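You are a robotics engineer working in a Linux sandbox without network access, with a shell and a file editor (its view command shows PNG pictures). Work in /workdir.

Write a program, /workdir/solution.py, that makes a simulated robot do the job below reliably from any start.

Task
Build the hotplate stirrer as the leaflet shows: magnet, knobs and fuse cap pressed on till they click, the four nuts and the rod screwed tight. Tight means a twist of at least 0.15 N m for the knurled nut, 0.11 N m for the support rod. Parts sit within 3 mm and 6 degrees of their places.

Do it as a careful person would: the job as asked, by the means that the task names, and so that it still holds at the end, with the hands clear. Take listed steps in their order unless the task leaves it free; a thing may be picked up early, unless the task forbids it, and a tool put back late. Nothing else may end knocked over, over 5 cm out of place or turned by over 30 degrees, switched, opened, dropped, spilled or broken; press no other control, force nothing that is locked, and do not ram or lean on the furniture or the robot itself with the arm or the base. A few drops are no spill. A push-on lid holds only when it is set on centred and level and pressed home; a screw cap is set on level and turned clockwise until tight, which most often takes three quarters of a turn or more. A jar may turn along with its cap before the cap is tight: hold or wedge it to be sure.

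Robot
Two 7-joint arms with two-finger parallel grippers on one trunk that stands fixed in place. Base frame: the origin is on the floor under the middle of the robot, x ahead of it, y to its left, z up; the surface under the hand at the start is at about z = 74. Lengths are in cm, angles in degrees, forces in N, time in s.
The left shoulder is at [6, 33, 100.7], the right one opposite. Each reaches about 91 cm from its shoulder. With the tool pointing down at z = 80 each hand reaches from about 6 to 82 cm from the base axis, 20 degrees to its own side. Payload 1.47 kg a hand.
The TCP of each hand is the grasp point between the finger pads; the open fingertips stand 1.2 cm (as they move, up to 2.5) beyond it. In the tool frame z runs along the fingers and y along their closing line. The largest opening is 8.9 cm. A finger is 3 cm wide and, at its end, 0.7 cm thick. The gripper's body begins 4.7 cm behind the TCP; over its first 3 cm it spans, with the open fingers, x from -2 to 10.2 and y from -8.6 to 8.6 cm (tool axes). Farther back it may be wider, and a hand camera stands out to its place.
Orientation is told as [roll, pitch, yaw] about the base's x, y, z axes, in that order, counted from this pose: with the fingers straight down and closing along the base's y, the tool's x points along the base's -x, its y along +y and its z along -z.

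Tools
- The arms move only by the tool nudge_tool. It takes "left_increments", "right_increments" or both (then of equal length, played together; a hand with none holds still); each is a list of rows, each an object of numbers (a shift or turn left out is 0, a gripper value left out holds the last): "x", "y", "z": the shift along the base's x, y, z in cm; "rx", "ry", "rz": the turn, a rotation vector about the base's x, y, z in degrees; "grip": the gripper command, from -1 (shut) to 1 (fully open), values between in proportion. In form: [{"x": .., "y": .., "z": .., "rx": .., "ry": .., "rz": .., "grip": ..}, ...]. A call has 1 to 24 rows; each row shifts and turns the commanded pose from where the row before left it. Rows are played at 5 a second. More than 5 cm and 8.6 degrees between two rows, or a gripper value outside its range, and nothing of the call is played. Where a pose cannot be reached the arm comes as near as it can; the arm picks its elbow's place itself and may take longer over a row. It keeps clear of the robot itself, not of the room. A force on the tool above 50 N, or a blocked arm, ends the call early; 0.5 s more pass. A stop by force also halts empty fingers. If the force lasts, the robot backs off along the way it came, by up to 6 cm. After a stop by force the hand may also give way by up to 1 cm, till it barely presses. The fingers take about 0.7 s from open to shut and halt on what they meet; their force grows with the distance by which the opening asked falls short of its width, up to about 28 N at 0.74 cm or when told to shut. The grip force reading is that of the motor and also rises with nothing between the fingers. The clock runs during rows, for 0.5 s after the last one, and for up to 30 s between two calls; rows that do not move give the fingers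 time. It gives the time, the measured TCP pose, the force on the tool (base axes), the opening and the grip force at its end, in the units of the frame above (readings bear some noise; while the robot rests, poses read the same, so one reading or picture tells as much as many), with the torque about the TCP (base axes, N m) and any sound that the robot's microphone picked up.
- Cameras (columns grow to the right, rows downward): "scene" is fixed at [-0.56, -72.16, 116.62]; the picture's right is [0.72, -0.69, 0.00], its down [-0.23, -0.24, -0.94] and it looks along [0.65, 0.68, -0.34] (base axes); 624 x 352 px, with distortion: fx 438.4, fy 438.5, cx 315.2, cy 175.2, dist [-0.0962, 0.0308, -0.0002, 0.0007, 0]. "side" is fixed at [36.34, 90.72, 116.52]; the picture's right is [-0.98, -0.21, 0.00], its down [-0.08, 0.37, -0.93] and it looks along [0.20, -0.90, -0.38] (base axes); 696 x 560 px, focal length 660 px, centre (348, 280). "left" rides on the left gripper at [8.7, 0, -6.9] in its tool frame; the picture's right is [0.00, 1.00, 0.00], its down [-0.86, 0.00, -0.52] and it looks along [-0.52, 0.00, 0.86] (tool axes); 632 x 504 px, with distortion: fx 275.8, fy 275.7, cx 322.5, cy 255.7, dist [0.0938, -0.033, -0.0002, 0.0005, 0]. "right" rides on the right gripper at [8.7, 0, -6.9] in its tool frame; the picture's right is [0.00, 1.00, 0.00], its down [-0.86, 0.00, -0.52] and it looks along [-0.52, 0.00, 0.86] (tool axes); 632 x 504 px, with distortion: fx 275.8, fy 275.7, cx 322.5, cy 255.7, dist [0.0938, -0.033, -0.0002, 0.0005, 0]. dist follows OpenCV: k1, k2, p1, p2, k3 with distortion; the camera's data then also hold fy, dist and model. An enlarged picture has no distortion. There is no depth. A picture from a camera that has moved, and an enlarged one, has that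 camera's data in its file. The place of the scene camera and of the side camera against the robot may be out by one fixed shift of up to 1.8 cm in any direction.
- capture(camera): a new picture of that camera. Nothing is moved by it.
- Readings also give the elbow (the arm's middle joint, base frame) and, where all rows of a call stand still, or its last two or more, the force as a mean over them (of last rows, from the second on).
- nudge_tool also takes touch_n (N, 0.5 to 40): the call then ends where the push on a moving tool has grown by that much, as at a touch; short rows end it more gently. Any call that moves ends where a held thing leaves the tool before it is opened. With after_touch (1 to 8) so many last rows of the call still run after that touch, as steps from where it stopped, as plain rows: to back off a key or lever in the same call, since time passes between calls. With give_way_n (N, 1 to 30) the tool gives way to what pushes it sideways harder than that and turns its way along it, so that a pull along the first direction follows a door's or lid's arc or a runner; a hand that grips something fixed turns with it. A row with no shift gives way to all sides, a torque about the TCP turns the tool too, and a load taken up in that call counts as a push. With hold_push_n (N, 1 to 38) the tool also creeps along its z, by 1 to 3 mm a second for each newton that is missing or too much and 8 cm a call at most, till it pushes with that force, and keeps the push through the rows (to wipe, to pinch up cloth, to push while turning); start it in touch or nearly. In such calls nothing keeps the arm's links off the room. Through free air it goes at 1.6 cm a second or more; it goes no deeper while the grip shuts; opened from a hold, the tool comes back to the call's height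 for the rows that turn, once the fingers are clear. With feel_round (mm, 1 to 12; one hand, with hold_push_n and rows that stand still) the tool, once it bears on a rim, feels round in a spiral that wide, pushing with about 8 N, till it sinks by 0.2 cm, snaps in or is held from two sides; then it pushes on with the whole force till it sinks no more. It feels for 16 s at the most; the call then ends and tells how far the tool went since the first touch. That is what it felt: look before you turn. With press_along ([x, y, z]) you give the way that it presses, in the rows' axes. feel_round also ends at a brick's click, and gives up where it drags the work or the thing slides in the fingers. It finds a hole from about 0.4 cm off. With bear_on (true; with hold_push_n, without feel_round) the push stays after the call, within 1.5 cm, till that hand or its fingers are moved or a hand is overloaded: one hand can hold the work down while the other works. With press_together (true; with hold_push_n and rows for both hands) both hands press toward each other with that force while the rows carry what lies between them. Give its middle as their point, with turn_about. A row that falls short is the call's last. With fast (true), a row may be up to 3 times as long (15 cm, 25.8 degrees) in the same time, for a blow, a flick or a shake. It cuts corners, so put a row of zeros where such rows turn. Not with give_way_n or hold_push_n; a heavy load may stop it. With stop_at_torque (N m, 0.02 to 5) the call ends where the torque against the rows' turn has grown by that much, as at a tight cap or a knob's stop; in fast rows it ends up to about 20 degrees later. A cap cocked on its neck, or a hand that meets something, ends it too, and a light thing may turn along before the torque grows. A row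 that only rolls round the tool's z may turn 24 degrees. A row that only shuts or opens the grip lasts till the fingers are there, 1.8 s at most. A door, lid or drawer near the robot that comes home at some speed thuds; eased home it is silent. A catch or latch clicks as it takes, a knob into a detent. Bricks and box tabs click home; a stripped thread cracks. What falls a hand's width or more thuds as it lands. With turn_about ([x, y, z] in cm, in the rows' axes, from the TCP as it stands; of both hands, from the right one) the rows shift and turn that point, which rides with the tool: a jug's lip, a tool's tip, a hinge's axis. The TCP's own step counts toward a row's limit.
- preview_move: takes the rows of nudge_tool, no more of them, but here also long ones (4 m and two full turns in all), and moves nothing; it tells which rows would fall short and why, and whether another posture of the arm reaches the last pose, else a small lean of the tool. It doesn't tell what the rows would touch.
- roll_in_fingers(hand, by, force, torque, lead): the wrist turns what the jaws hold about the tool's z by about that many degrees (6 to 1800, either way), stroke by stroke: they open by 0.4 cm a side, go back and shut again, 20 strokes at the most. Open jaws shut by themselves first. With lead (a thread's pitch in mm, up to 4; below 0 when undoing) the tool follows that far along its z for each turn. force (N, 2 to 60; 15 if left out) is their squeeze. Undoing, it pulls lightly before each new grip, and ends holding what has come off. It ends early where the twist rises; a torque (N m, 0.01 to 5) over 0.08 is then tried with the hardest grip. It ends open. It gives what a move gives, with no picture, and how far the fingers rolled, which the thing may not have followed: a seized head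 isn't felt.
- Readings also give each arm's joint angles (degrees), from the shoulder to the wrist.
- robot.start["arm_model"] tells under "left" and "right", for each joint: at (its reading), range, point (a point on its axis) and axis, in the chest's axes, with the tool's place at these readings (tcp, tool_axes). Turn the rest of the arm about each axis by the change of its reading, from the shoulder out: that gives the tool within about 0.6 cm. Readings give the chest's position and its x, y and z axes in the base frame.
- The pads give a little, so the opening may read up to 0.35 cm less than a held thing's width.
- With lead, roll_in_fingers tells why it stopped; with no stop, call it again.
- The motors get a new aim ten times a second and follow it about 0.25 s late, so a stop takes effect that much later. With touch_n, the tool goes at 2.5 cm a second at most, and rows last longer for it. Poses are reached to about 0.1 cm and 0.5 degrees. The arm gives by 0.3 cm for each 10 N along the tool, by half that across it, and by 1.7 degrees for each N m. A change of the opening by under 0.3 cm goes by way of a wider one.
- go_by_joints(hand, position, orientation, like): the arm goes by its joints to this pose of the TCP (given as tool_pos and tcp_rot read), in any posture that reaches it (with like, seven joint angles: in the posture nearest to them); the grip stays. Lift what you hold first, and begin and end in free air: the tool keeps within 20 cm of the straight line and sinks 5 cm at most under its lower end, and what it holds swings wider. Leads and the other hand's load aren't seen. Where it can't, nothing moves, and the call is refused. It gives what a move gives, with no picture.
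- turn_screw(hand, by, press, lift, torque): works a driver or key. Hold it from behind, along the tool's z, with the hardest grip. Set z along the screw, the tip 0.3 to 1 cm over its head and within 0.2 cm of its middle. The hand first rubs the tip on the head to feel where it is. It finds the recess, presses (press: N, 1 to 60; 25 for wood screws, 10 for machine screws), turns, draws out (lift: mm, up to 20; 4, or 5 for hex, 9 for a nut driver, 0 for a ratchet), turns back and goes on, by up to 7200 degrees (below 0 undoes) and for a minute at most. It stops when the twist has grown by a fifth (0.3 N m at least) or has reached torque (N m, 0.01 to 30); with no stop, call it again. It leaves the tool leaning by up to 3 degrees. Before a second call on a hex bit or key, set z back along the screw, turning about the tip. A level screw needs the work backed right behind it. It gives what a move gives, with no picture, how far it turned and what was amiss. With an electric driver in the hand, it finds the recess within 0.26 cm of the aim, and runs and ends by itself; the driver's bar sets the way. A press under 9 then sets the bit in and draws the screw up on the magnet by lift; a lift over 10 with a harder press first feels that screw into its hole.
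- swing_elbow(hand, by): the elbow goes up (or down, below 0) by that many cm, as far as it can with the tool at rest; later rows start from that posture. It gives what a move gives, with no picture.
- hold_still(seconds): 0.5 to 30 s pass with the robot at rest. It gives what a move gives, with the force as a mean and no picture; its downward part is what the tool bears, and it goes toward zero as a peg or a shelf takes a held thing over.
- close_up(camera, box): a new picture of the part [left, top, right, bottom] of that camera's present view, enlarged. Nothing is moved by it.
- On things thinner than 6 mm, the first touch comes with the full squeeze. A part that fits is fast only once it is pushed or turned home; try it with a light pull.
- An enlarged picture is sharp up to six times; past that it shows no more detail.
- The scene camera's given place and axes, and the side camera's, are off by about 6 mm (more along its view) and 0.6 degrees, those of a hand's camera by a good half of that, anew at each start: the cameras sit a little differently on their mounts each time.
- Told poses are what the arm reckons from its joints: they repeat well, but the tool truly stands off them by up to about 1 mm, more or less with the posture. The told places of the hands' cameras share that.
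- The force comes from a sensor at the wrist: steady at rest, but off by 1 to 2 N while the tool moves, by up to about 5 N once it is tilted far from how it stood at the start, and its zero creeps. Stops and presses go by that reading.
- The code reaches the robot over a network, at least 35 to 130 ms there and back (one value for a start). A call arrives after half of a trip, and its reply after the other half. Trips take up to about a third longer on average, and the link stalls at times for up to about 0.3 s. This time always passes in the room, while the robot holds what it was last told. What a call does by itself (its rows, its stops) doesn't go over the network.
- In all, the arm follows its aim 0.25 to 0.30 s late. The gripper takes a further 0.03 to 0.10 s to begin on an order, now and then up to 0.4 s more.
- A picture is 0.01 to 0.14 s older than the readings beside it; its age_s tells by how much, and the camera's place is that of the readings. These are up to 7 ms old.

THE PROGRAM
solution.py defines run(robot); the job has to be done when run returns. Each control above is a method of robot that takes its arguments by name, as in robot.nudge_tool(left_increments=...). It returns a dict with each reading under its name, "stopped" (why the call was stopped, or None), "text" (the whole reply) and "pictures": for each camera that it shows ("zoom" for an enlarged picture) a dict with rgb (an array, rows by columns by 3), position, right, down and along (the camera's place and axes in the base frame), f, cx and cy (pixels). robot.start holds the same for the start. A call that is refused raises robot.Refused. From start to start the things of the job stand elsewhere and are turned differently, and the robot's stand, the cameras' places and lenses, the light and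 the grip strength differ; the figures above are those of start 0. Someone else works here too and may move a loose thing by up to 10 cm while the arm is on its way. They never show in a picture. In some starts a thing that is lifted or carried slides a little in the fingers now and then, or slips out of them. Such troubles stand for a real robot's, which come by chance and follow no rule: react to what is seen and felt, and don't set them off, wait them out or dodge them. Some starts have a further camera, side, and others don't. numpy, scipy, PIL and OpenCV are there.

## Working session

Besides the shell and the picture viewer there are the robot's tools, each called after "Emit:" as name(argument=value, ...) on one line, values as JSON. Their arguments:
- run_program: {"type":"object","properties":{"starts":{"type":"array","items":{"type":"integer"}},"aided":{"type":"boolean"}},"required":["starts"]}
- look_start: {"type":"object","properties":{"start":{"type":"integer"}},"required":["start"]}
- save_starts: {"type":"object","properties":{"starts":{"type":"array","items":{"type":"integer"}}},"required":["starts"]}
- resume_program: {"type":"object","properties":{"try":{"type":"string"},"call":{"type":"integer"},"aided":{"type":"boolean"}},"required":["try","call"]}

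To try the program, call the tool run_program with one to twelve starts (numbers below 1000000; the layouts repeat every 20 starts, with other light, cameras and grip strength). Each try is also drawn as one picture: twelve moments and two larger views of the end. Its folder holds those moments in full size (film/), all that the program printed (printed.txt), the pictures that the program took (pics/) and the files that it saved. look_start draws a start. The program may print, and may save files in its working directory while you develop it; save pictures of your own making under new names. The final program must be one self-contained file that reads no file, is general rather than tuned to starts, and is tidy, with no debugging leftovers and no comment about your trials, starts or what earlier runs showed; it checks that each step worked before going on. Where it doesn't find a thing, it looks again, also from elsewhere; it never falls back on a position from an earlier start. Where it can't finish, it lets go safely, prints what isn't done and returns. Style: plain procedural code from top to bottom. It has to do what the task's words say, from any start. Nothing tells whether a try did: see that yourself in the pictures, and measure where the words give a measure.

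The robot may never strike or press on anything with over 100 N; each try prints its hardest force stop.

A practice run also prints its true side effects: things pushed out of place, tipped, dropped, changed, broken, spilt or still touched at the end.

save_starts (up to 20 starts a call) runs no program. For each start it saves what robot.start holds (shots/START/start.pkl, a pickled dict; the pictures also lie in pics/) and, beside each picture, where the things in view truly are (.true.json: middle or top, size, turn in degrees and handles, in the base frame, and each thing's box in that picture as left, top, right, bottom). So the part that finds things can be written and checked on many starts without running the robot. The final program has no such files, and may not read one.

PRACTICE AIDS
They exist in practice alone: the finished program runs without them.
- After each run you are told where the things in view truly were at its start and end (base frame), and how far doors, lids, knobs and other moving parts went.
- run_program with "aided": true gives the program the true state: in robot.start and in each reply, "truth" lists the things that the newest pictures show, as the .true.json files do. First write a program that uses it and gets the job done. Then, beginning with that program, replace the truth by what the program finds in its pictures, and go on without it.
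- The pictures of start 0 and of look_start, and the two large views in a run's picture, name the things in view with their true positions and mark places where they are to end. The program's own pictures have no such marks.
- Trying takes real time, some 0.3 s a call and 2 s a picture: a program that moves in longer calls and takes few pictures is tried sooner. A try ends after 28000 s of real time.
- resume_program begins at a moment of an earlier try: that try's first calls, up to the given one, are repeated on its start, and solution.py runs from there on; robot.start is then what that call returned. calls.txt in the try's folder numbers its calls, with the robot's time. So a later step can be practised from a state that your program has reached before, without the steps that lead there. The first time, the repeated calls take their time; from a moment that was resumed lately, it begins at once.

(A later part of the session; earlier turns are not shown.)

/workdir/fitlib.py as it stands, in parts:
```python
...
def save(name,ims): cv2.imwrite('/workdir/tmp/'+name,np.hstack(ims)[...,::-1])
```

Emit:
run_program(starts=[1060,1061,1063,1065,1066,1067,1068,1070,1072,1073,1074,1075])

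```text
start 1060: the program ran to its end; ended at 1620 s after 852 calls; force stops 0; side effects: none; picture: runs/035_start1060/film.png
truly, at the start (base frame, cm): hotplate housing middle [55.9, 2.0, 78.7], turned -90.0 degrees; stirrer motor middle [70.4, -19.1, 76.6], turned -58.0 degrees; circuit board middle [58.5, -34.5, 77.3], turned -92.0 degrees; control panel middle [68.8, -33.1, 76.1], turned -86.0 degrees; fuse middle [50.0, 26.1, 76.2], turned -93.0 degrees; heat shield middle [46.2, 39.3, 76.7], turned -93.0 degrees; ceramic spacer middle [38.1, 8.0, 75.0], turned 150.0 degrees; ceramic spacer middle [51.7, -41.8, 75.6], turned 55.0 degrees; ceramic spacer middle [44.2, -24.5, 75.6], turned 11.0 degrees; ceramic spacer middle [43.4, -19.2, 75.6], turned 102.0 degrees; heater plate middle [63.2, 38.4, 76.9], turned -93.0 degrees; white top plate middle [62.2, 21.4, 77.4], turned -93.0 degrees; ring magnet middle [59.1, -19.9, 75.1], turned 150.0 degrees; red knob middle [36.9, -6.4, 74.9], turned 82.0 degrees; blue knob middle [40.2, -29.3, 75.5], turned 4.0 degrees; fuse cap middle [49.8, 29.8, 75.6], turned 34.0 degrees
truly, at the end (base frame, cm): hotplate housing middle [47.9, 1.5, 78.7], turned -88.0 degrees; stirrer motor middle [50.2, 1.6, 77.4], turned -16.0 degrees; circuit board middle [38.9, 1.2, 79.5], turned -88.0 degrees; control panel middle [39.1, 1.2, 80.5], turned -88.0 degrees; fuse middle [59.4, -3.1, 81.4], turned -125.0 degrees; heat shield middle [50.1, 1.6, 80.3], turned -178.0 degrees; ceramic spacer middle [54.9, 6.7, 81.0], turned 150.0 degrees; ceramic spacer middle [45.3, -3.6, 81.0], turned 104.0 degrees; ceramic spacer middle [44.9, 6.5, 81.0], turned 42.0 degrees; ceramic spacer middle [55.2, -3.3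, 81.0], turned 106.0 degrees; heater plate middle [50.2, 1.6, 82.7], turned -178.0 degrees; white top plate middle [50.0, 1.7, 82.6], turned -88.0 degrees; ring magnet middle [50.2, 1.6, 79.1], turned -179.0 degrees; red knob middle [38.1, 5.8, 81.1], turned -9.0 degrees; blue knob middle [38.5, -3.4, 81.1], turned -35.0 degrees; fuse cap middle [59.4, -3.1, 82.5], turned 3.0 degrees

start 1061: the program ran to its end; ended at 1598 s after 856 calls; force stops 0; side effects: none; picture: runs/035_start1061/film.png
truly, at the start (base frame, cm): hotplate housing middle [62.9, 8.1, 78.7], turned -94.0 degrees; stirrer motor middle [74.4, -7.1, 76.6], turned 146.0 degrees; circuit board middle [44.8, -13.5, 76.5], turned -1.0 degrees; control panel middle [70.4, -29.5, 76.1], turned -90.0 degrees; fuse middle [56.4, 31.0, 76.2], turned -89.0 degrees; heat shield middle [51.7, 44.0, 76.7], turned -89.0 degrees; ceramic spacer middle [53.9, -30.0, 75.6], turned -46.0 degrees; ceramic spacer middle [77.0, -18.6, 74.7], turned 91.0 degrees; ceramic spacer middle [55.3, -9.6, 75.6], turned 73.0 degrees; ceramic spacer middle [71.3, -14.8, 75.6], turned 130.0 degrees; heater plate middle [68.7, 44.2, 76.9], turned -89.0 degrees; white top plate middle [68.9, 27.2, 77.4], turned -89.0 degrees; ring magnet middle [88.3, -30.8, 74.5], turned 95.0 degrees; red knob middle [45.4, -22.1, 75.5], turned 91.0 degrees; blue knob middle [44.6, 4.8, 74.9], turned -22.0 degrees; fuse cap middle [41.9, 31.4, 75.0], turned 69.0 degrees
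truly, at the end (base frame, cm): hotplate housing middle [51.0, 6.9, 78.7], turned -93.0 degrees; stirrer motor middle [53.2, 6.9, 77.4], turned 164.0 degrees; circuit board middle [42.0, 7.5, 79.5], turned -93.0 degrees; control panel middle [42.1, 7.5, 80.5], turned -93.0 degrees; fuse middle [62.1, 1.3, 81.4], turned -110.0 degrees; heat shield middle [53.3, 6.8, 80.3], turned -93.0 degrees; ceramic spacer middle [58.5, 11.5, 81.0], turned -7.0 degrees; ceramic spacer middle [47.8, 2.2, 81.0], turned 48.0 degrees; ceramic spacer middle [57.9, 1.6, 81.0], turned 80.0 degrees; ceramic spacer middle [48.6, 12.1, 81.0], turned 167.0 degrees; heater plate middle [53.2, 6.7, 82.7], turned -93.0 degrees; white top plate middle [53.1, 6.7, 82.6], turned -93.0 degrees; ring magnet middle [53.2, 6.9, 79.1], turned 134.0 degrees; red knob middle [41.7, 12.1, 81.1], turned 56.0 degrees; blue knob middle [41.2, 2.9, 81.1], turned -4.0 degrees; fuse cap middle [62.1, 1.3, 82.5], turned 40.0 degrees

start 1063: the program ran to its end; ended at 1732 s after 902 calls; force stops 0; side effects: none; picture: runs/035_start1063/film.png
truly, at the start (base frame, cm): hotplate housing middle [51.4, 13.5, 78.7], turned -89.0 degrees; stirrer motor middle [73.1, -15.9, 76.1], turned -104.0 degrees; circuit board middle [47.8, -17.2, 77.3], turned -17.0 degrees; control panel middle [65.5, -26.4, 75.8], turned -175.0 degrees; fuse middle [47.0, 37.4, 76.2], turned -88.0 degrees; heat shield middle [42.2, 50.3, 76.7], turned -88.0 degrees; ceramic spacer middle [49.5, -1.0, 75.6], turned -64.0 degrees; ceramic spacer middle [64.9, -6.8, 75.6], turned -69.0 degrees; ceramic spacer middle [32.3, -28.9, 74.7], turned -88.0 degrees; ceramic spacer middle [31.2, -3.2, 75.0], turned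 -16.0 degrees; heater plate middle [59.1, 50.7, 76.9], turned -88.0 degrees; white top plate middle [59.6, 33.7, 77.4], turned -88.0 degrees; ring magnet middle [40.3, -9.6, 75.1], turned -9.0 degrees; red knob middle [43.6, -3.0, 75.5], turned 66.0 degrees; blue knob middle [59.4, -1.6, 75.5], turned 59.0 degrees; fuse cap middle [36.7, 28.4, 75.6], turned 105.0 degrees
truly, at the end (base frame, cm): hotplate housing middle [41.3, 13.5, 78.7], turned -89.0 degrees; stirrer motor middle [43.5, 13.6, 77.4], turned -40.0 degrees; circuit board middle [32.3, 13.4, 79.5], turned -89.0 degrees; control panel middle [32.4, 13.4, 80.5], turned -89.0 degrees; fuse middle [52.8, 8.8, 81.4], turned -120.0 degrees; heat shield middle [43.5, 13.6, 80.3], turned -179.0 degrees; ceramic spacer middle [38.3, 18.5, 81.0], turned -52.0 degrees; ceramic spacer middle [38.6, 8.5, 81.0], turned -46.0 degrees; ceramic spacer middle [48.6, 8.7, 81.0], turned -63.0 degrees; ceramic spacer middle [48.4, 18.7, 81.0], turned 23.0 degrees; heater plate middle [43.5, 13.6, 82.7], turned -89.0 degrees; white top plate middle [43.4, 13.6, 82.6], turned -89.0 degrees; ring magnet middle [43.5, 13.6, 79.1], turned 5.0 degrees; red knob middle [31.6, 18.0, 81.1], turned 170.0 degrees; blue knob middle [31.8, 8.8, 81.1], turned 103.0 degrees; fuse cap middle [52.7, 8.8, 82.5], turned 83.0 degrees
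setback: the cap cannot be taken where it is

start 1065: the program ran to its end; ended at 1757 s after 946 calls; force stops 0; side effects: none; picture: runs/035_start1065/film.png
truly, at the start (base frame, cm): hotplate housing middle [57.4, 2.3, 78.7], turned -84.0 degrees; stirrer motor middle [55.9, -14.2, 76.6], turned 68.0 degrees; circuit board middle [53.0, -43.4, 76.4], turned -13.0 degrees; control panel middle [71.9, -32.5, 75.5], turned 79.0 degrees; fuse middle [52.6, 26.5, 76.2], turned -89.0 degrees; heat shield middle [47.8, 39.4, 76.7], turned -89.0 degrees; ceramic spacer middle [35.9, -8.1, 75.0], turned 152.0 degrees; ceramic spacer middle [40.3, -13.8, 75.6], turned -68.0 degrees; ceramic spacer middle [70.8, -16.3, 75.6], turned 60.0 degrees; ceramic spacer middle [57.5, -27.3, 75.6], turned 176.0 degrees; heater plate middle [64.8, 39.7, 76.9], turned -89.0 degrees; white top plate middle [65.2, 22.7, 77.4], turned -89.0 degrees; ring magnet middle [64.7, -21.1, 75.1], turned -13.0 degrees; red knob middle [36.1, -26.7, 74.9], turned 145.0 degrees; blue knob middle [44.2, -30.5, 75.5], turned -114.0 degrees; fuse cap middle [39.1, 24.4, 75.3], turned 76.0 degrees
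truly, at the end (base frame, cm): hotplate housing middle [49.5, 2.6, 78.7], turned -85.0 degrees; stirrer motor middle [51.7, 2.7, 77.4], turned 90.0 degrees; circuit board middle [40.5, 1.8, 79.5], turned -85.0 degrees; control panel middle [40.7, 1.8, 80.5], turned -85.0 degrees; fuse middle [61.3, -1.4, 81.4], turned -107.0 degrees; heat shield middle [51.7, 2.8, 80.3], turned -175.0 degrees; ceramic spacer middle [56.2, 8.2, 81.0], turned 153.0 degrees; ceramic spacer middle [57.1, -1.8, 81.0], turned -72.0 degrees; ceramic spacer middle [47.1, -2.6, 81.0], turned 83.0 degrees; ceramic spacer middle [46.1, 7.3, 81.0], turned -146.0 degrees; heater plate middle [51.7, 2.7, 82.7], turned -85.0 degrees; white top plate middle [51.6, 2.6, 82.6], turned -85.0 degrees; ring magnet middle [51.7, 2.7, 79.1], turned 17.0 degrees; red knob middle [39.5, 6.3, 81.1], turned -137.0 degrees; blue knob middle [40.3, -2.9, 81.1], turned -98.0 degrees; fuse cap middle [61.3, -1.4, 82.5], turned 40.0 degrees
setback: the fingers missed the blue knob

start 1066: the program ran to its end; ended at 1625 s after 889 calls; force stops 0; side effects: none; picture: runs/035_start1066/film.png
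truly, at the start (base frame, cm): hotplate housing middle [61.1, 7.3, 78.7], turned -92.0 degrees; stirrer motor middle [66.8, -14.4, 76.6], turned -35.0 degrees; circuit board middle [65.9, -31.2, 77.3], turned -114.0 degrees; control panel middle [80.9, -27.5, 75.1], turned 119.0 degrees; fuse middle [57.7, 31.9, 76.2], turned -88.0 degrees; heat shield middle [52.8, 44.8, 76.7], turned -88.0 degrees; ceramic spacer middle [77.9, 7.0, 75.0], turned -30.0 degrees; ceramic spacer middle [49.0, -8.2, 75.6], turned 34.0 degrees; ceramic spacer middle [53.6, -32.5, 75.6], turned 145.0 degrees; ceramic spacer middle [51.2, -23.6, 75.6], turned -178.0 degrees; heater plate middle [69.8, 45.3, 76.9], turned -88.0 degrees; white top plate middle [70.3, 28.3, 77.4], turned -88.0 degrees; ring magnet middle [57.4, -17.7, 75.1], turned -88.0 degrees; red knob middle [40.6, -9.1, 74.9], turned 111.0 degrees; blue knob middle [65.7, -5.8, 75.5], turned -165.0 degrees; fuse cap middle [42.1, 37.9, 75.0], turned 163.0 degrees
truly, at the end (base frame, cm): hotplate housing middle [51.0, 6.3, 78.7], turned -90.0 degrees; stirrer motor middle [53.2, 6.4, 77.4], turned -2.0 degrees; circuit board middle [42.0, 6.3, 79.5], turned -90.0 degrees; control panel middle [42.1, 6.3, 80.5], turned -90.0 degrees; fuse middle [62.4, 1.3, 81.4], turned -121.0 degrees; heat shield middle [53.3, 6.3, 80.3], turned -90.0 degrees; ceramic spacer middle [58.2, 11.4, 81.0], turned 62.0 degrees; ceramic spacer middle [48.1, 11.3, 81.0], turned -174.0 degrees; ceramic spacer middle [58.2, 1.3, 81.0], turned -152.0 degrees; heater plate middle [53.1, 6.4, 82.7], turned -90.0 degrees; white top plate middle [53.2, 6.4, 82.6], turned -90.0 degrees; ring magnet middle [53.2, 6.4, 79.1], turned -63.0 degrees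; red knob middle [41.4, 10.9, 81.1], turned 44.0 degrees; blue knob middle [41.4, 1.7, 81.1], turned 133.0 degrees; fuse cap middle [62.4, 1.4, 82.5], turned 125.0 degrees; knurled nut middle [48.1, 11.3, 82.7], turned -70.0 degrees

start 1067: the program ran to its end; ended at 1952 s after 1061 calls; force stops 0; side effects: none; picture: runs/035_start1067/film.png
truly, at the start (base frame, cm): hotplate housing middle [67.1, -7.4, 78.7], turned -89.0 degrees; stirrer motor middle [76.5, -24.5, 76.6], turned -90.0 degrees; circuit board middle [67.1, -51.0, 76.9], turned 93.0 degrees; control panel middle [83.3, -45.7, 75.2], turned 68.0 degrees; fuse middle [58.8, 15.8, 76.2], turned -88.0 degrees; heat shield middle [53.9, 28.7, 76.7], turned -88.0 degrees; ceramic spacer middle [51.7, -21.6, 75.6], turned 19.0 degrees; ceramic spacer middle [83.4, -32.3, 74.7], turned 94.0 degrees; ceramic spacer middle [78.3, -32.3, 75.6], turned 72.0 degrees; ceramic spacer middle [56.1, -18.6, 75.0], turned 140.0 degrees; heater plate middle [70.9, 29.2, 76.9], turned -88.0 degrees; white top plate middle [71.4, 12.2, 77.4], turned -88.0 degrees; ring magnet middle [71.8, -30.9, 75.1], turned -7.0 degrees; red knob middle [47.9, -43.9, 75.3], turned 91.0 degrees; blue knob middle [59.0, -50.2, 75.5], turned 131.0 degrees; fuse cap middle [50.3, -12.5, 75.0], turned -45.0 degrees
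truly, at the end (base frame, cm): hotplate housing middle [54.9, -11.0, 78.7], turned -89.0 degrees; stirrer motor middle [57.1, -10.9, 77.4], turned -61.0 degrees; circuit board middle [45.9, -11.1, 79.5], turned -89.0 degrees; control panel middle [46.0, -11.1, 80.5], turned -89.0 degrees; fuse middle [66.3, -15.8, 81.4], turned -122.0 degrees; heat shield middle [57.0, -11.0, 80.3], turned -178.0 degrees; ceramic spacer middle [62.1, -15.9, 81.0], turned 22.0 degrees; ceramic spacer middle [52.1, -16.1, 81.0], turned 166.0 degrees; ceramic spacer middle [51.9, -6.0, 81.0], turned 146.0 degrees; ceramic spacer middle [61.9, -5.8, 81.0], turned 150.0 degrees; heater plate middle [57.0, -11.0, 82.7], turned -89.0 degrees; white top plate middle [57.0, -11.0, 82.6], turned -89.0 degrees; ring magnet middle [57.1, -10.9, 79.1], turned 11.0 degrees; red knob middle [45.2, -6.6, 81.1], turned 164.0 degrees; blue knob middle [45.4, -15.8, 81.1], turned 108.0 degrees; fuse cap middle [66.3, -15.8, 82.5], turned -66.0 degrees

start 1068: the program ran to its end; ended at 1747 s after 945 calls; force stops 0; side effects: none; picture: runs/035_start1068/film.png
truly, at the start (base frame, cm): hotplate housing middle [57.8, 2.6, 78.7], turned -84.0 degrees; stirrer motor middle [67.2, -16.7, 76.6], turned -76.0 degrees; circuit board middle [66.8, -41.2, 76.9], turned -72.0 degrees; control panel middle [85.7, -32.3, 75.0], turned -102.0 degrees; fuse middle [61.0, 25.5, 76.2], turned -90.0 degrees; heat shield middle [56.5, 38.5, 76.7], turned -90.0 degrees; ceramic spacer middle [74.6, 7.5, 75.0], turned 82.0 degrees; ceramic spacer middle [77.5, -25.9, 75.6], turned 136.0 degrees; ceramic spacer middle [56.9, -23.9, 75.6], turned -70.0 degrees; ceramic spacer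 middle [45.7, -18.4, 75.0], turned 158.0 degrees; heater plate middle [73.5, 38.5, 76.9], turned -90.0 degrees; white top plate middle [73.5, 21.5, 77.4], turned -90.0 degrees; ring magnet middle [75.7, -16.9, 75.1], turned 119.0 degrees; red knob middle [82.6, -16.6, 75.2], turned 78.0 degrees; blue knob middle [49.2, -32.9, 75.5], turned 147.0 degrees; fuse cap middle [46.9, 27.5, 75.0], turned -81.0 degrees
truly, at the end (base frame, cm): hotplate housing middle [55.8, 2.9, 78.7], turned -84.0 degrees; stirrer motor middle [58.0, 3.2, 77.4], turned -46.0 degrees; circuit board middle [46.8, 1.9, 79.5], turned -84.0 degrees; control panel middle [46.9, 2.0, 80.5], turned -84.0 degrees; fuse middle [67.6, -0.9, 81.4], turned -99.0 degrees; heat shield middle [57.9, 3.1, 80.3], turned -84.0 degrees; ceramic spacer middle [52.5, 7.6, 81.0], turned 53.0 degrees; ceramic spacer middle [53.5, -2.3, 81.0], turned 60.0 degrees; ceramic spacer middle [63.5, -1.3, 81.0], turned -46.0 degrees; ceramic spacer middle [62.4, 8.6, 81.0], turned 171.0 degrees; heater plate middle [58.0, 3.1, 82.7], turned -84.0 degrees; white top plate middle [57.9, 3.2, 82.6], turned -84.0 degrees; ring magnet middle [58.0, 3.2, 79.1], turned 131.0 degrees; red knob middle [45.7, 6.4, 81.1], turned 116.0 degrees; blue knob middle [46.7, -2.7, 81.1], turned 121.0 degrees; fuse cap middle [67.6, -0.9, 82.5], turned 69.0 degrees
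setback: the fingers missed the rod
Stopped: no rod was found. Not done: rod

start 1070: the program ran to its end; ended at 1733 s after 960 calls; force stops 0; side effects: none; picture: runs/035_start1070/film.png
truly, at the start (base frame, cm): hotplate housing middle [54.7, -8.1, 78.7], turned -89.0 degrees; stirrer motor middle [42.4, -24.0, 76.6], turned 170.0 degrees; circuit board middle [62.0, -45.0, 77.3], turned -46.0 degrees; control panel middle [76.0, -40.9, 75.0], turned 79.0 degrees; fuse middle [51.7, 14.5, 76.2], turned -90.0 degrees; heat shield middle [47.2, 27.5, 76.7], turned -90.0 degrees; ceramic spacer middle [53.4, -28.2, 75.6], turned -118.0 degrees; ceramic spacer middle [37.2, -0.6, 75.0], turned 31.0 degrees; ceramic spacer middle [51.1, -21.6, 75.6], turned 133.0 degrees; ceramic spacer middle [73.2, -29.5, 74.7], turned 85.0 degrees; heater plate middle [64.2, 27.4, 76.9], turned -90.0 degrees; white top plate middle [64.2, 10.4, 77.4], turned -90.0 degrees; ring magnet middle [63.7, -23.4, 75.1], turned 140.0 degrees; red knob middle [35.9, -6.7, 74.9], turned 176.0 degrees; blue knob middle [36.2, -48.6, 74.9], turned -40.0 degrees; fuse cap middle [46.8, 38.3, 75.0], turned 112.0 degrees
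truly, at the end (base frame, cm): hotplate housing middle [45.6, -9.7, 78.7], turned -89.0 degrees; stirrer motor middle [47.8, -9.6, 77.4], turned 157.0 degrees; circuit board middle [36.6, -9.8, 79.5], turned -89.0 degrees; control panel middle [36.8, -9.8, 80.5], turned -89.0 degrees; fuse middle [57.0, -14.5, 81.4], turned -118.0 degrees; heat shield middle [47.8, -9.7, 80.3], turned -89.0 degrees; ceramic spacer middle [42.8, -4.7, 81.0], turned -79.0 degrees; ceramic spacer middle [52.7, -4.5, 81.0], turned 53.0 degrees; ceramic spacer middle [52.9, -14.5, 81.0], turned 143.0 degrees; ceramic spacer middle [42.9, -14.7, 81.0], turned -139.0 degrees; heater plate middle [47.7, -9.7, 82.7], turned -89.0 degrees; white top plate middle [47.8, -9.7, 82.6], turned -89.0 degrees; ring magnet middle [47.8, -9.6, 79.1], turned 162.0 degrees; red knob middle [35.9, -5.2, 81.1], turned 109.0 degrees; blue knob middle [36.1, -14.4, 81.1], turned 36.0 degrees; fuse cap middle [57.1, -14.5, 82.5], turned 53.0 degrees
setback: the fingers missed the spacer

start 1072: the program ran to its end; ended at 1559 s after 870 calls; force stops 0; side effects: none; picture: runs/035_start1072/film.png
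truly, at the start (base frame, cm): hotplate housing middle [46.3, -1.6, 78.7], turned -89.0 degrees; stirrer motor middle [56.4, -16.2, 76.6], turned -172.0 degrees; circuit board middle [46.0, -41.9, 77.3], turned 81.0 degrees; control panel middle [60.5, -33.7, 75.7], turned -43.0 degrees; fuse middle [41.0, 20.5, 76.2], turned -90.0 degrees; heat shield middle [36.5, 33.5, 76.7], turned -90.0 degrees; ceramic spacer middle [43.1, -26.3, 75.6], turned 141.0 degrees; ceramic spacer middle [32.3, -29.5, 75.6], turned -121.0 degrees; ceramic spacer middle [30.9, -24.7, 75.6], turned -130.0 degrees; ceramic spacer middle [29.6, -20.9, 75.6], turned 76.0 degrees; heater plate middle [53.5, 33.5, 76.9], turned -90.0 degrees; white top plate middle [53.5, 16.5, 77.4], turned -90.0 degrees; ring magnet middle [61.3, -46.5, 75.1], turned -21.0 degrees; red knob middle [62.8, -8.0, 74.9], turned 107.0 degrees; blue knob middle [62.5, -20.8, 75.3], turned 12.0 degrees; fuse cap middle [63.4, 21.3, 75.0], turned 161.0 degrees
truly, at the end (base frame, cm): hotplate housing middle [41.0, -3.6, 78.7], turned -89.0 degrees; stirrer motor middle [43.2, -3.6, 77.4], turned -138.0 degrees; circuit board middle [32.0, -3.8, 79.5], turned -89.0 degrees; control panel middle [32.2, -3.8, 80.5], turned -89.0 degrees; fuse middle [52.5, -8.4, 81.4], turned -112.0 degrees; heat shield middle [43.2, -3.6, 80.3], turned -89.0 degrees; ceramic spacer middle [38.2, -8.7, 81.0], turned 170.0 degrees; ceramic spacer middle [38.1, 1.4, 81.0], turned -118.0 degrees; ceramic spacer middle [48.3, -8.4, 81.0], turned -79.0 degrees; ceramic spacer middle [48.0, 1.6, 81.0], turned -7.0 degrees; heater plate middle [43.1, -3.6, 82.7], turned -179.0 degrees; white top plate middle [43.2, -3.5, 82.6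], turned -88.0 degrees; ring magnet middle [43.2, -3.6, 79.1], turned 34.0 degrees; red knob middle [31.3, 0.8, 81.1], turned -173.0 degrees; blue knob middle [31.5, -8.4, 81.1], turned 22.0 degrees; fuse cap middle [52.5, -8.4, 82.5], turned 141.0 degrees

start 1073: the program ran to its end; ended at 1680 s after 923 calls; force stops 0; side effects: none; picture: runs/035_start1073/film.png
truly, at the start (base frame, cm): hotplate housing middle [62.2, -2.3, 78.7], turned 94.0 degrees; stirrer motor middle [81.3, 2.8, 76.1], turned 174.0 degrees; circuit board middle [67.0, -38.5, 77.3], turned -90.0 degrees; control panel middle [76.6, -38.5, 76.1], turned -90.0 degrees; fuse middle [60.8, 21.0, 76.2], turned -86.0 degrees; heat shield middle [55.3, 33.7, 76.7], turned -86.0 degrees; ceramic spacer middle [54.3, -40.6, 75.6], turned 140.0 degrees; ceramic spacer middle [92.3, -35.4, 75.0], turned 93.0 degrees; ceramic spacer middle [60.6, -13.7, 75.0], turned -130.0 degrees; ceramic spacer middle [80.5, -21.9, 75.6], turned 44.0 degrees; heater plate middle [72.3, 34.9, 76.9], turned -86.0 degrees; white top plate middle [73.6, 18.0, 77.4], turned -86.0 degrees; ring magnet middle [60.4, -22.0, 75.1], turned 121.0 degrees; red knob middle [73.5, -19.0, 75.5], turned 38.0 degrees; blue knob middle [50.6, -35.6, 75.5], turned 169.0 degrees; fuse cap middle [63.9, 13.7, 75.6], turned -123.0 degrees
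truly, at the end (base frame, cm): hotplate housing middle [55.0, -2.7, 78.7], turned 93.0 degrees; stirrer motor middle [52.9, -2.8, 77.4], turned -162.0 degrees; circuit board middle [64.0, -2.1, 79.5], turned 93.0 degrees; control panel middle [63.9, -2.2, 80.5], turned 93.0 degrees; fuse middle [43.5, 1.7, 81.4], turned -115.0 degrees; heat shield middle [53.0, -2.7, 80.3], turned -177.0 degrees; ceramic spacer middle [48.2, -8.0, 81.0], turned 176.0 degrees; ceramic spacer middle [57.6, 2.5, 81.0], turned 100.0 degrees; ceramic spacer middle [47.7, 1.9, 81.0], turned -107.0 degrees; ceramic spacer middle [58.2, -7.5, 81.0], turned -6.0 degrees; heater plate middle [52.9, -2.9, 82.7], turned -87.0 degrees; white top plate middle [52.9, -2.7, 82.6], turned -87.0 degrees; ring magnet middle [52.9, -2.8, 79.1], turned 146.0 degrees; red knob middle [64.9, -6.7, 81.1], turned 115.0 degrees; blue knob middle [64.4, 2.5, 81.1], turned -173.0 degrees; fuse cap middle [43.4, 1.7, 82.5], turned -93.0 degrees
setback: the fingers missed the blue knob

start 1074: the program ran to its end; ended at 1576 s after 878 calls; force stops 0; side effects: none; picture: runs/035_start1074/film.png
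truly, at the start (base frame, cm): hotplate housing middle [53.6, -2.7, 78.7], turned -90.0 degrees; stirrer motor middle [56.3, -14.9, 76.6], turned -172.0 degrees; circuit board middle [57.0, -38.5, 77.3], turned -90.0 degrees; control panel middle [66.0, -42.2, 76.1], turned 98.0 degrees; fuse middle [51.0, 20.5, 76.2], turned -90.0 degrees; heat shield middle [46.5, 33.5, 76.7], turned -90.0 degrees; ceramic spacer middle [66.2, -25.0, 75.6], turned 178.0 degrees; ceramic spacer middle [73.1, 1.4, 75.0], turned 35.0 degrees; ceramic spacer middle [50.1, -14.9, 75.6], turned -70.0 degrees; ceramic spacer middle [43.7, -46.8, 75.6], turned 1.0 degrees; heater plate middle [63.5, 33.5, 76.9], turned -90.0 degrees; white top plate middle [63.5, 16.5, 77.4], turned -90.0 degrees; ring magnet middle [40.4, -38.9, 75.1], turned 54.0 degrees; red knob middle [47.5, -26.2, 75.5], turned -156.0 degrees; blue knob middle [65.4, -14.0, 75.4], turned -97.0 degrees; fuse cap middle [36.4, 10.9, 75.0], turned -42.0 degrees
truly, at the end (base frame, cm): hotplate housing middle [49.5, -3.4, 78.7], turned -90.0 degrees; stirrer motor middle [51.7, -3.4, 77.4], turned -169.0 degrees; circuit board middle [40.5, -3.4, 79.5], turned -90.0 degrees; control panel middle [40.6, -3.4, 80.5], turned -90.0 degrees; fuse middle [60.8, -8.5, 81.4], turned -114.0 degrees; heat shield middle [51.7, -3.5, 80.3], turned -90.0 degrees; ceramic spacer middle [46.7, 1.5, 81.0], turned -145.0 degrees; ceramic spacer middle [46.6, -8.5, 81.0], turned -42.0 degrees; ceramic spacer middle [56.7, -8.5, 81.0], turned -63.0 degrees; ceramic spacer middle [56.7, 1.6, 81.0], turned 57.0 degrees; heater plate middle [51.7, -3.4, 82.7], turned -90.0 degrees; white top plate middle [51.6, -3.4, 82.6], turned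 -91.0 degrees; ring magnet middle [51.7, -3.4, 79.1], turned 91.0 degrees; red knob middle [39.9, 1.2, 81.1], turned -120.0 degrees; blue knob middle [39.9, -8.0, 81.1], turned -150.0 degrees; fuse cap middle [60.8, -8.5, 82.5], turned -42.0 degrees

start 1075: the program ran to its end; ended at 1119 s after 568 calls; force stops 0; side effects: none; picture: runs/035_start1075/film.png
truly, at the start (base frame, cm): hotplate housing middle [61.9, 2.8, 78.7], turned -92.0 degrees; stirrer motor middle [63.2, -12.4, 76.6], turned -59.0 degrees; circuit board middle [42.1, -22.0, 76.3], turned 92.0 degrees; control panel middle [80.1, -38.4, 75.4], turned -9.0 degrees; fuse middle [55.8, 25.7, 76.2], turned -89.0 degrees; heat shield middle [51.1, 38.7, 76.7], turned -89.0 degrees; ceramic spacer middle [44.5, 2.0, 75.0], turned -90.0 degrees; ceramic spacer middle [74.3, -21.7, 75.6], turned 131.0 degrees; ceramic spacer middle [42.0, -10.1, 74.7], turned -82.0 degrees; ceramic spacer middle [51.4, -39.8, 75.6], turned -171.0 degrees; heater plate middle [68.1, 38.9, 76.9], turned -89.0 degrees; white top plate middle [68.3, 21.9, 77.4], turned -89.0 degrees; ring magnet middle [42.5, -4.2, 74.5], turned 147.0 degrees; red knob middle [55.2, -8.8, 75.3], turned -13.0 degrees; blue knob middle [42.3, -38.2, 75.2], turned 130.0 degrees; fuse cap middle [40.4, 6.5, 75.0], turned -12.0 degrees
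truly, at the end (base frame, cm): hotplate housing middle [50.8, 1.4, 78.7], turned -93.0 degrees; stirrer motor middle [53.0, 1.3, 77.4], turned -28.0 degrees; circuit board middle [41.8, 1.9, 79.5], turned -93.0 degrees; control panel middle [41.9, 1.9, 80.5], turned -93.0 degrees; fuse middle [61.9, -4.1, 81.4], turned -120.0 degrees; heat shield middle [53.0, 1.3, 80.3], turned -92.0 degrees; ceramic spacer middle [58.2, 6.1, 81.0], turned -75.0 degrees; ceramic spacer middle [74.3, -21.7, 75.6], turned 131.0 degrees; ceramic spacer middle [57.7, -4.0, 81.0], turned 136.0 degrees; ceramic spacer middle [51.4, -39.8, 75.6], turned -171.0 degrees; heater plate middle [68.1, 38.9, 76.9], turned -89.0 degrees; white top plate middle [68.3, 21.9, 77.4], turned -89.0 degrees; ring magnet middle [53.0, 1.3, 79.1], turned 139.0 degrees; red knob middle [41.5, 6.5, 81.1], turned -18.0 degrees; blue knob middle [41.0, -2.7, 81.1], turned -168.0 degrees; fuse cap middle [61.9, -4.1, 82.5], turned 6.0 degrees
setback: the fingers missed the spacer
setback: the panel has left the fingers
setback: the spacer is not in its seat
setback: the spacer cannot be taken where it is
Stopped: no housing was found. Not done: spacer, spacer, spacer, heater, nut, nut, nut, nut, top, rod
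```

```bash
cd /workdir; ls runs/035_start1068; tail -130 runs/035_start1068/calls.txt | cut -c1-200 | head -110; cat runs/035_start1068/printed.txt
```

```text
calls.txt
film
film.png
pics
printed.txt
solution.py
816 1492.0 s nudge_tool
817 1493.5 s nudge_tool
818 1495.8 s nudge_tool
819 1496.7 s nudge_tool
820 1497.5 s nudge_tool
821 1498.3 s nudge_tool
822 1500.3 s nudge_tool
823 1501.8 s nudge_tool
824 1503.0 s nudge_tool
825 1505.1 s nudge_tool
826 1505.1 s close_up
827 1507.8 s nudge_tool
828 1507.8 s close_up
829 1511.3 s nudge_tool
830 1511.4 s close_up
831 1513.8 s nudge_tool
832 1513.9 s close_up
833 1515.6 s nudge_tool
834 1516.5 s nudge_tool
835 1517.3 s nudge_tool
836 1521.7 s nudge_tool
837 1522.5 s nudge_tool
838 1523.7 s nudge_tool
839 1525.3 s nudge_tool
840 1530.9 s nudge_tool
841 1532.3 s nudge_tool
842 1533.3 s nudge_tool
843 1533.3 s close_up
844 1533.4 s close_up
845 1534.7 s nudge_tool
846 1535.5 s nudge_tool
847 1536.3 s nudge_tool
848 1537.4 s nudge_tool
849 1538.2 s nudge_tool
850 1539.0 s nudge_tool
851 1539.8 s nudge_tool
852 1542.3 s nudge_tool
853 1544.0 s nudge_tool
854 1549.5 s nudge_tool
855 1552.7 s nudge_tool
856 1554.1 s nudge_tool
857 1557.5 s nudge_tool
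858 1558.3 s nudge_tool
859 1559.3 s nudge_tool
860 1560.3 s nudge_tool
861 1561.7 s nudge_tool
862 1564.0 s nudge_tool
863 1564.8 s nudge_tool
864 1567.5 s go_by_joints
865 1569.1 s nudge_tool
866 1569.2 s close_up
867 1571.8 s nudge_tool
868 1571.9 s close_up
869 1579.9 s nudge_tool
870 1583.1 s nudge_tool
871 1583.2 s close_up
872 1585.6 s nudge_tool
873 1585.7 s close_up
874 1587.3 s nudge_tool
875 1587.3 s close_up
876 1591.0 s nudge_tool
877 1596.7 s nudge_tool
878 1598.7 s nudge_tool
879 1598.8 s close_up
880 1601.5 s nudge_tool
881 1604.5 s go_by_joints
882 1605.9 s nudge_tool
883 1606.0 s close_up
884 1607.6 s nudge_tool
885 1607.6 s close_up
886 1617.0 s nudge_tool
887 1620.7 s nudge_tool
888 1620.8 s close_up
889 1623.2 s nudge_tool
890 1623.3 s close_up
891 1628.2 s nudge_tool
892 1629.0 s nudge_tool
893 1631.4 s go_by_joints
894 1633.0 s nudge_tool
895 1633.1 s close_up
896 1636.3 s nudge_tool
897 1636.4 s close_up
898 1640.1 s nudge_tool
899 1640.1 s close_up
900 1645.0 s nudge_tool
901 1645.1 s close_up
902 1649.9 s nudge_tool
903 1651.5 s nudge_tool
904 1651.6 s close_up
905 1654.6 s nudge_tool
906 1654.7 s close_up
907 1658.3 s nudge_tool
908 1658.4 s close_up
909 1663.3 s nudge_tool
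910 1663.3 s close_up
911 1670.8 s nudge_tool
912 1676.3 s nudge_tool
913 1677.5 s nudge_tool
914 1677.6 s close_up
915 1680.1 s nudge_tool
916 1680.1 s close_up
917 1681.8 s nudge_tool
918 1681.8 s close_up
919 1685.3 s nudge_tool
920 1690.7 s nudge_tool
921 1692.1 s nudge_tool
922 1692.2 s close_up
923 1694.7 s nudge_tool
924 1694.7 s close_up
925 1696.3 s nudge_tool
setback: the fingers missed the rod
Stopped: no rod was found. Not done: rod
```

View /workdir/runs/035_start1068/film.png

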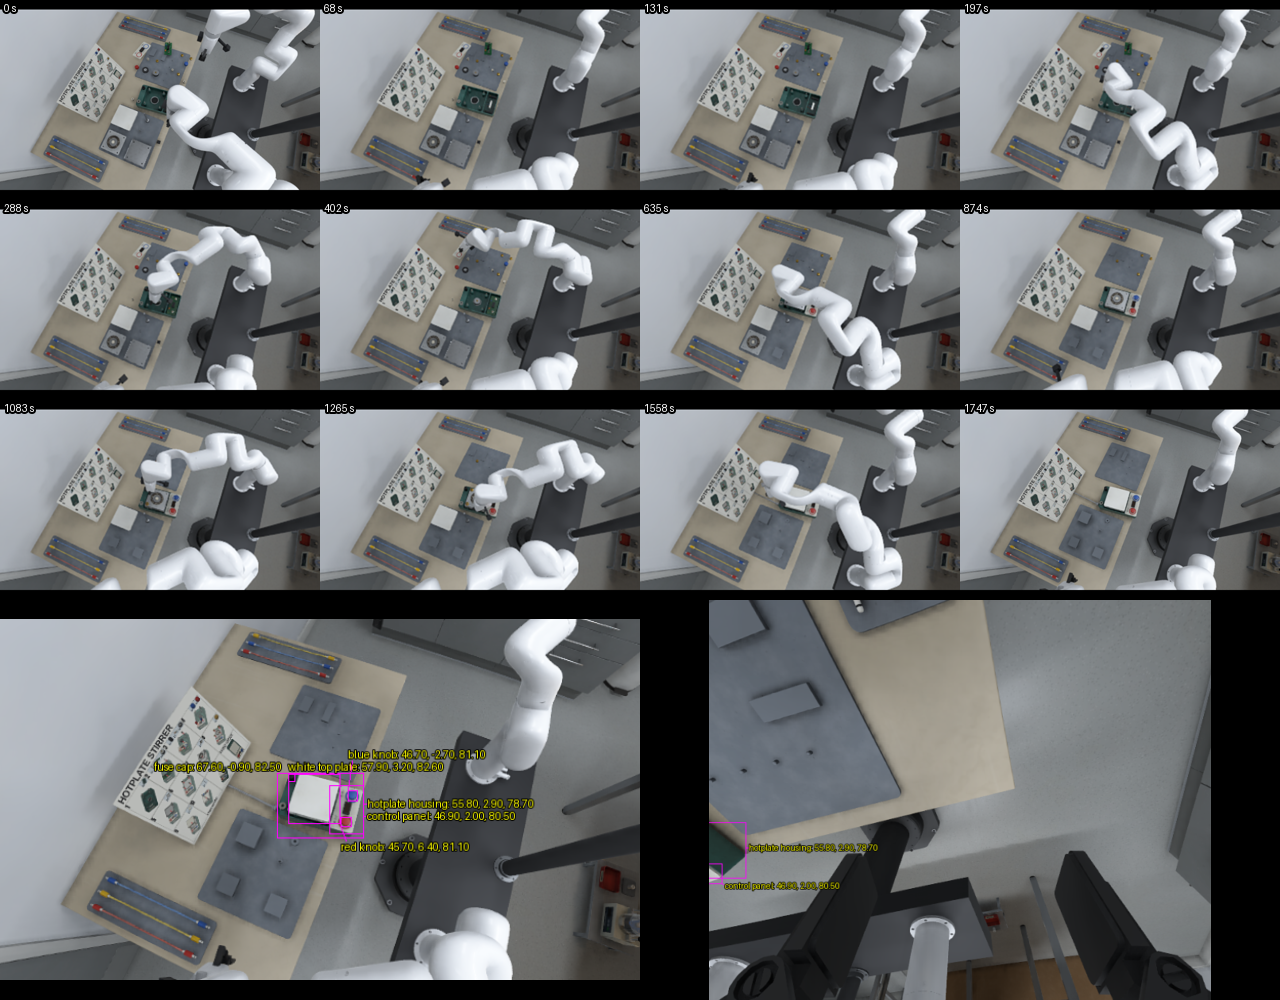

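View /workdir/runs/035_start1075/film.png

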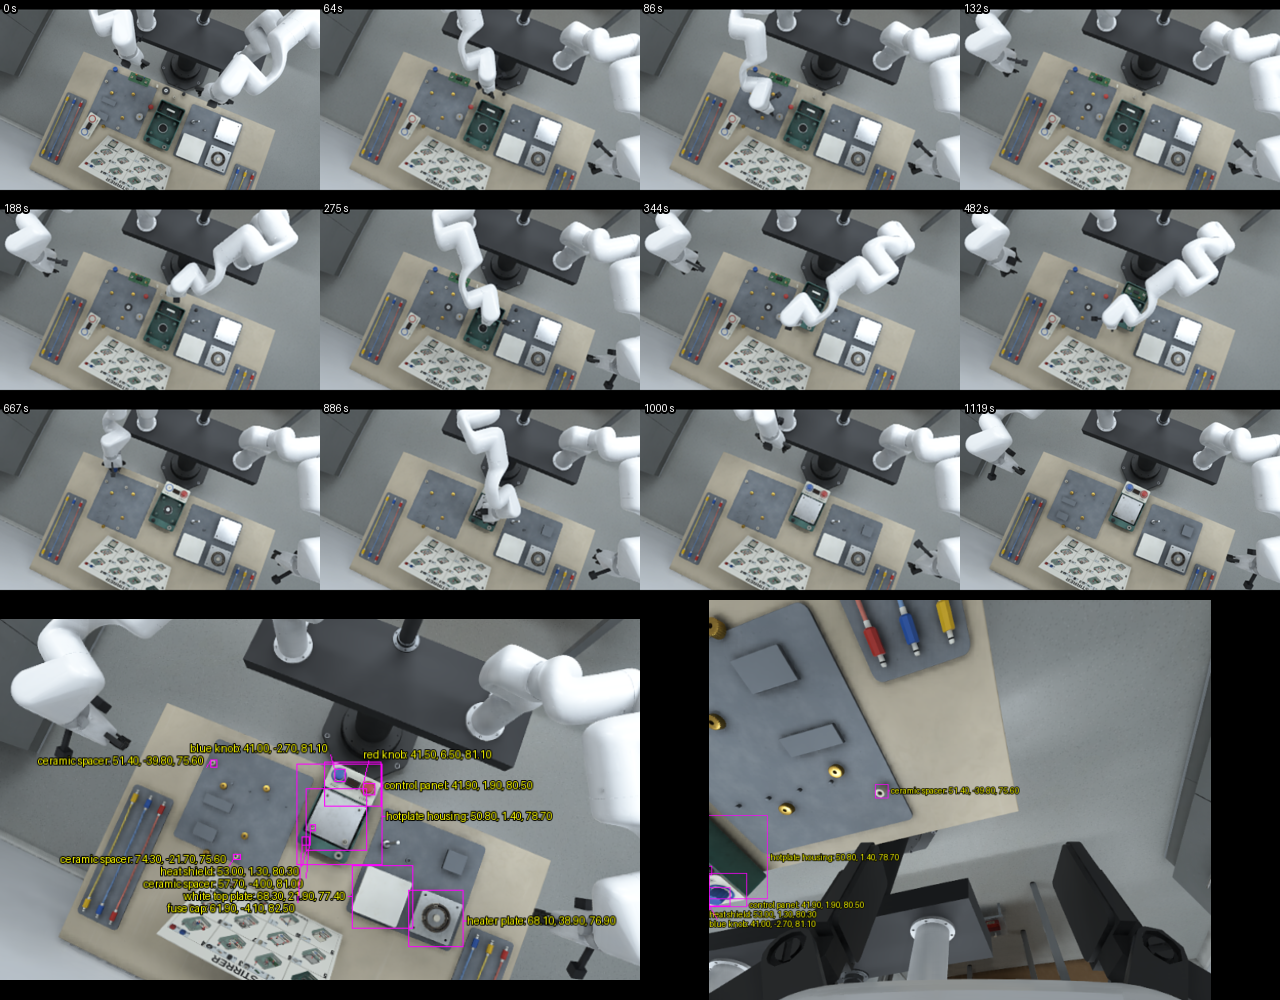

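```bash
cd /workdir; ls runs/035_start1068/pics | tail -70 | grep png | tr '\n' ' '; grep -c close_up runs/035_start1068/calls.txt;  grep close_up runs/035_start1068/calls.txt | tail -32 | awk '{printf "%s ",$1}'; echo; ls runs/035_start1068/film; ls runs/035_start1075/pics | grep png | tail -50 | tr '\n' ' '; echo; grep close_up runs/035_start1075/calls.txt | tail -50 | awk '{printf "%s(%s) ",$1,$2}'; head -3 runs/035_start1075/calls.txt
```

```text
884_zoom.png 886_zoom.png 888_zoom.png 899_zoom.png 900_zoom.png 923_zoom.png 925_zoom.png 928_zoom.png 930_zoom.png 932_zoom.png 936_zoom.png 940_zoom.png 942_zoom.png 945_zoom.png 947_zoom.png 952_zoom.png 954_zoom.png 957_zoom.png 959_zoom.png 962_zoom.png 964_zoom.png 966_zoom.png 968_zoom.png 972_zoom.png 974_zoom.png 976_zoom.png 980_zoom.png 982_zoom.png 984_zoom.png 987_zoom.png 989_zoom.png 991_zoom.png 993_zoom.png 996_zoom.png 999_zoom.png 166
866 868 871 873 875 879 883 885 888 890 895 897 899 901 904 906 908 910 914 916 918 922 924 926 929 931 933 935 938 940 942 944 
00_0s.png
01_68s.png
02_131s.png
03_197s.png
04_288s.png
05_402s.png
06_635s.png
07_874s.png
08_1083s.png
09_1265s.png
10_1558s.png
11_1747s.png
452_zoom.png 454_zoom.png 461_zoom.png 462_zoom.png 475_zoom.png 480_zoom.png 482_zoom.png 497_zoom.png 499_zoom.png 507_zoom.png 508_zoom.png 521_zoom.png 524_zoom.png 526_zoom.png 528_zoom.png 530_zoom.png 534_zoom.png 536_zoom.png 541_zoom.png 543_zoom.png 547_zoom.png 549_zoom.png 551_zoom.png 553_zoom.png 555_zoom.png 560_zoom.png 564_zoom.png 566_zoom.png 569_zoom.png 571_zoom.png 573_zoom.png 575_zoom.png 578_zoom.png 580_zoom.png 582_zoom.png 584_zoom.png 589_zoom.png 591_zoom.png 593_zoom.png 597_zoom.png 599_zoom.png 601_zoom.png 604_zoom.png 606_zoom.png 608_zoom.png 610_zoom.png 613_zoom.png 615_zoom.png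 617_zoom.png 620_zoom.png 
406(759.5) 408(762.0) 415(776.8) 416(777.0) 428(793.6) 433(803.6) 435(806.4) 449(831.6) 451(834.1) 459(854.6) 460(854.7) 472(889.6) 475(895.2) 477(898.0) 479(903.2) 481(904.7) 485(916.1) 487(917.8) 491(954.3) 493(957.1) 497(972.6) 499(974.7) 501(982.2) 503(984.8) 505(986.5) 509(1000.4) 513(1007.4) 515(1009.1) 518(1015.0) 520(1018.2) 522(1022.0) 524(1027.0) 527(1033.7) 529(1037.0) 531(1040.8) 533(1045.8) 537(1057.1) 539(1059.8) 541(1061.5) 545(1072.2) 547(1074.8) 549(1076.5) 552(1082.7) 554(1085.9) 556(1089.7) 558(1094.7) 561(1101.5) 563(1104.7) 565(1108.5) 567(1113.7) 1 3.5 s nudge_tool
2 7.0 s go_by_joints
3 8.0 s nudge_tool
```

```bash
cd /workdir; python3 - <<'E'
from PIL import Image
def sheet(run,ns,name,cols=3):
    ims=[Image.open(f'runs/{run}/pics/{n:03d}_zoom.png').convert('RGB').resize((632,504)) for n in ns]
    W=Image.new('RGB',(632*cols,504*((len(ims)+cols-1)//cols)))
    for i,im in enumerate(ims): W.paste(im,((i%cols)*632,(i//cols)*504))
    W.save('tmp/'+name)
sheet('035_start1068',[886,888,899,900,923,925],'v.png')
sheet('035_start1075',[507,508,521,524,526,528,530,534,536],'v2.png')
E
```

```text
(no output)
```

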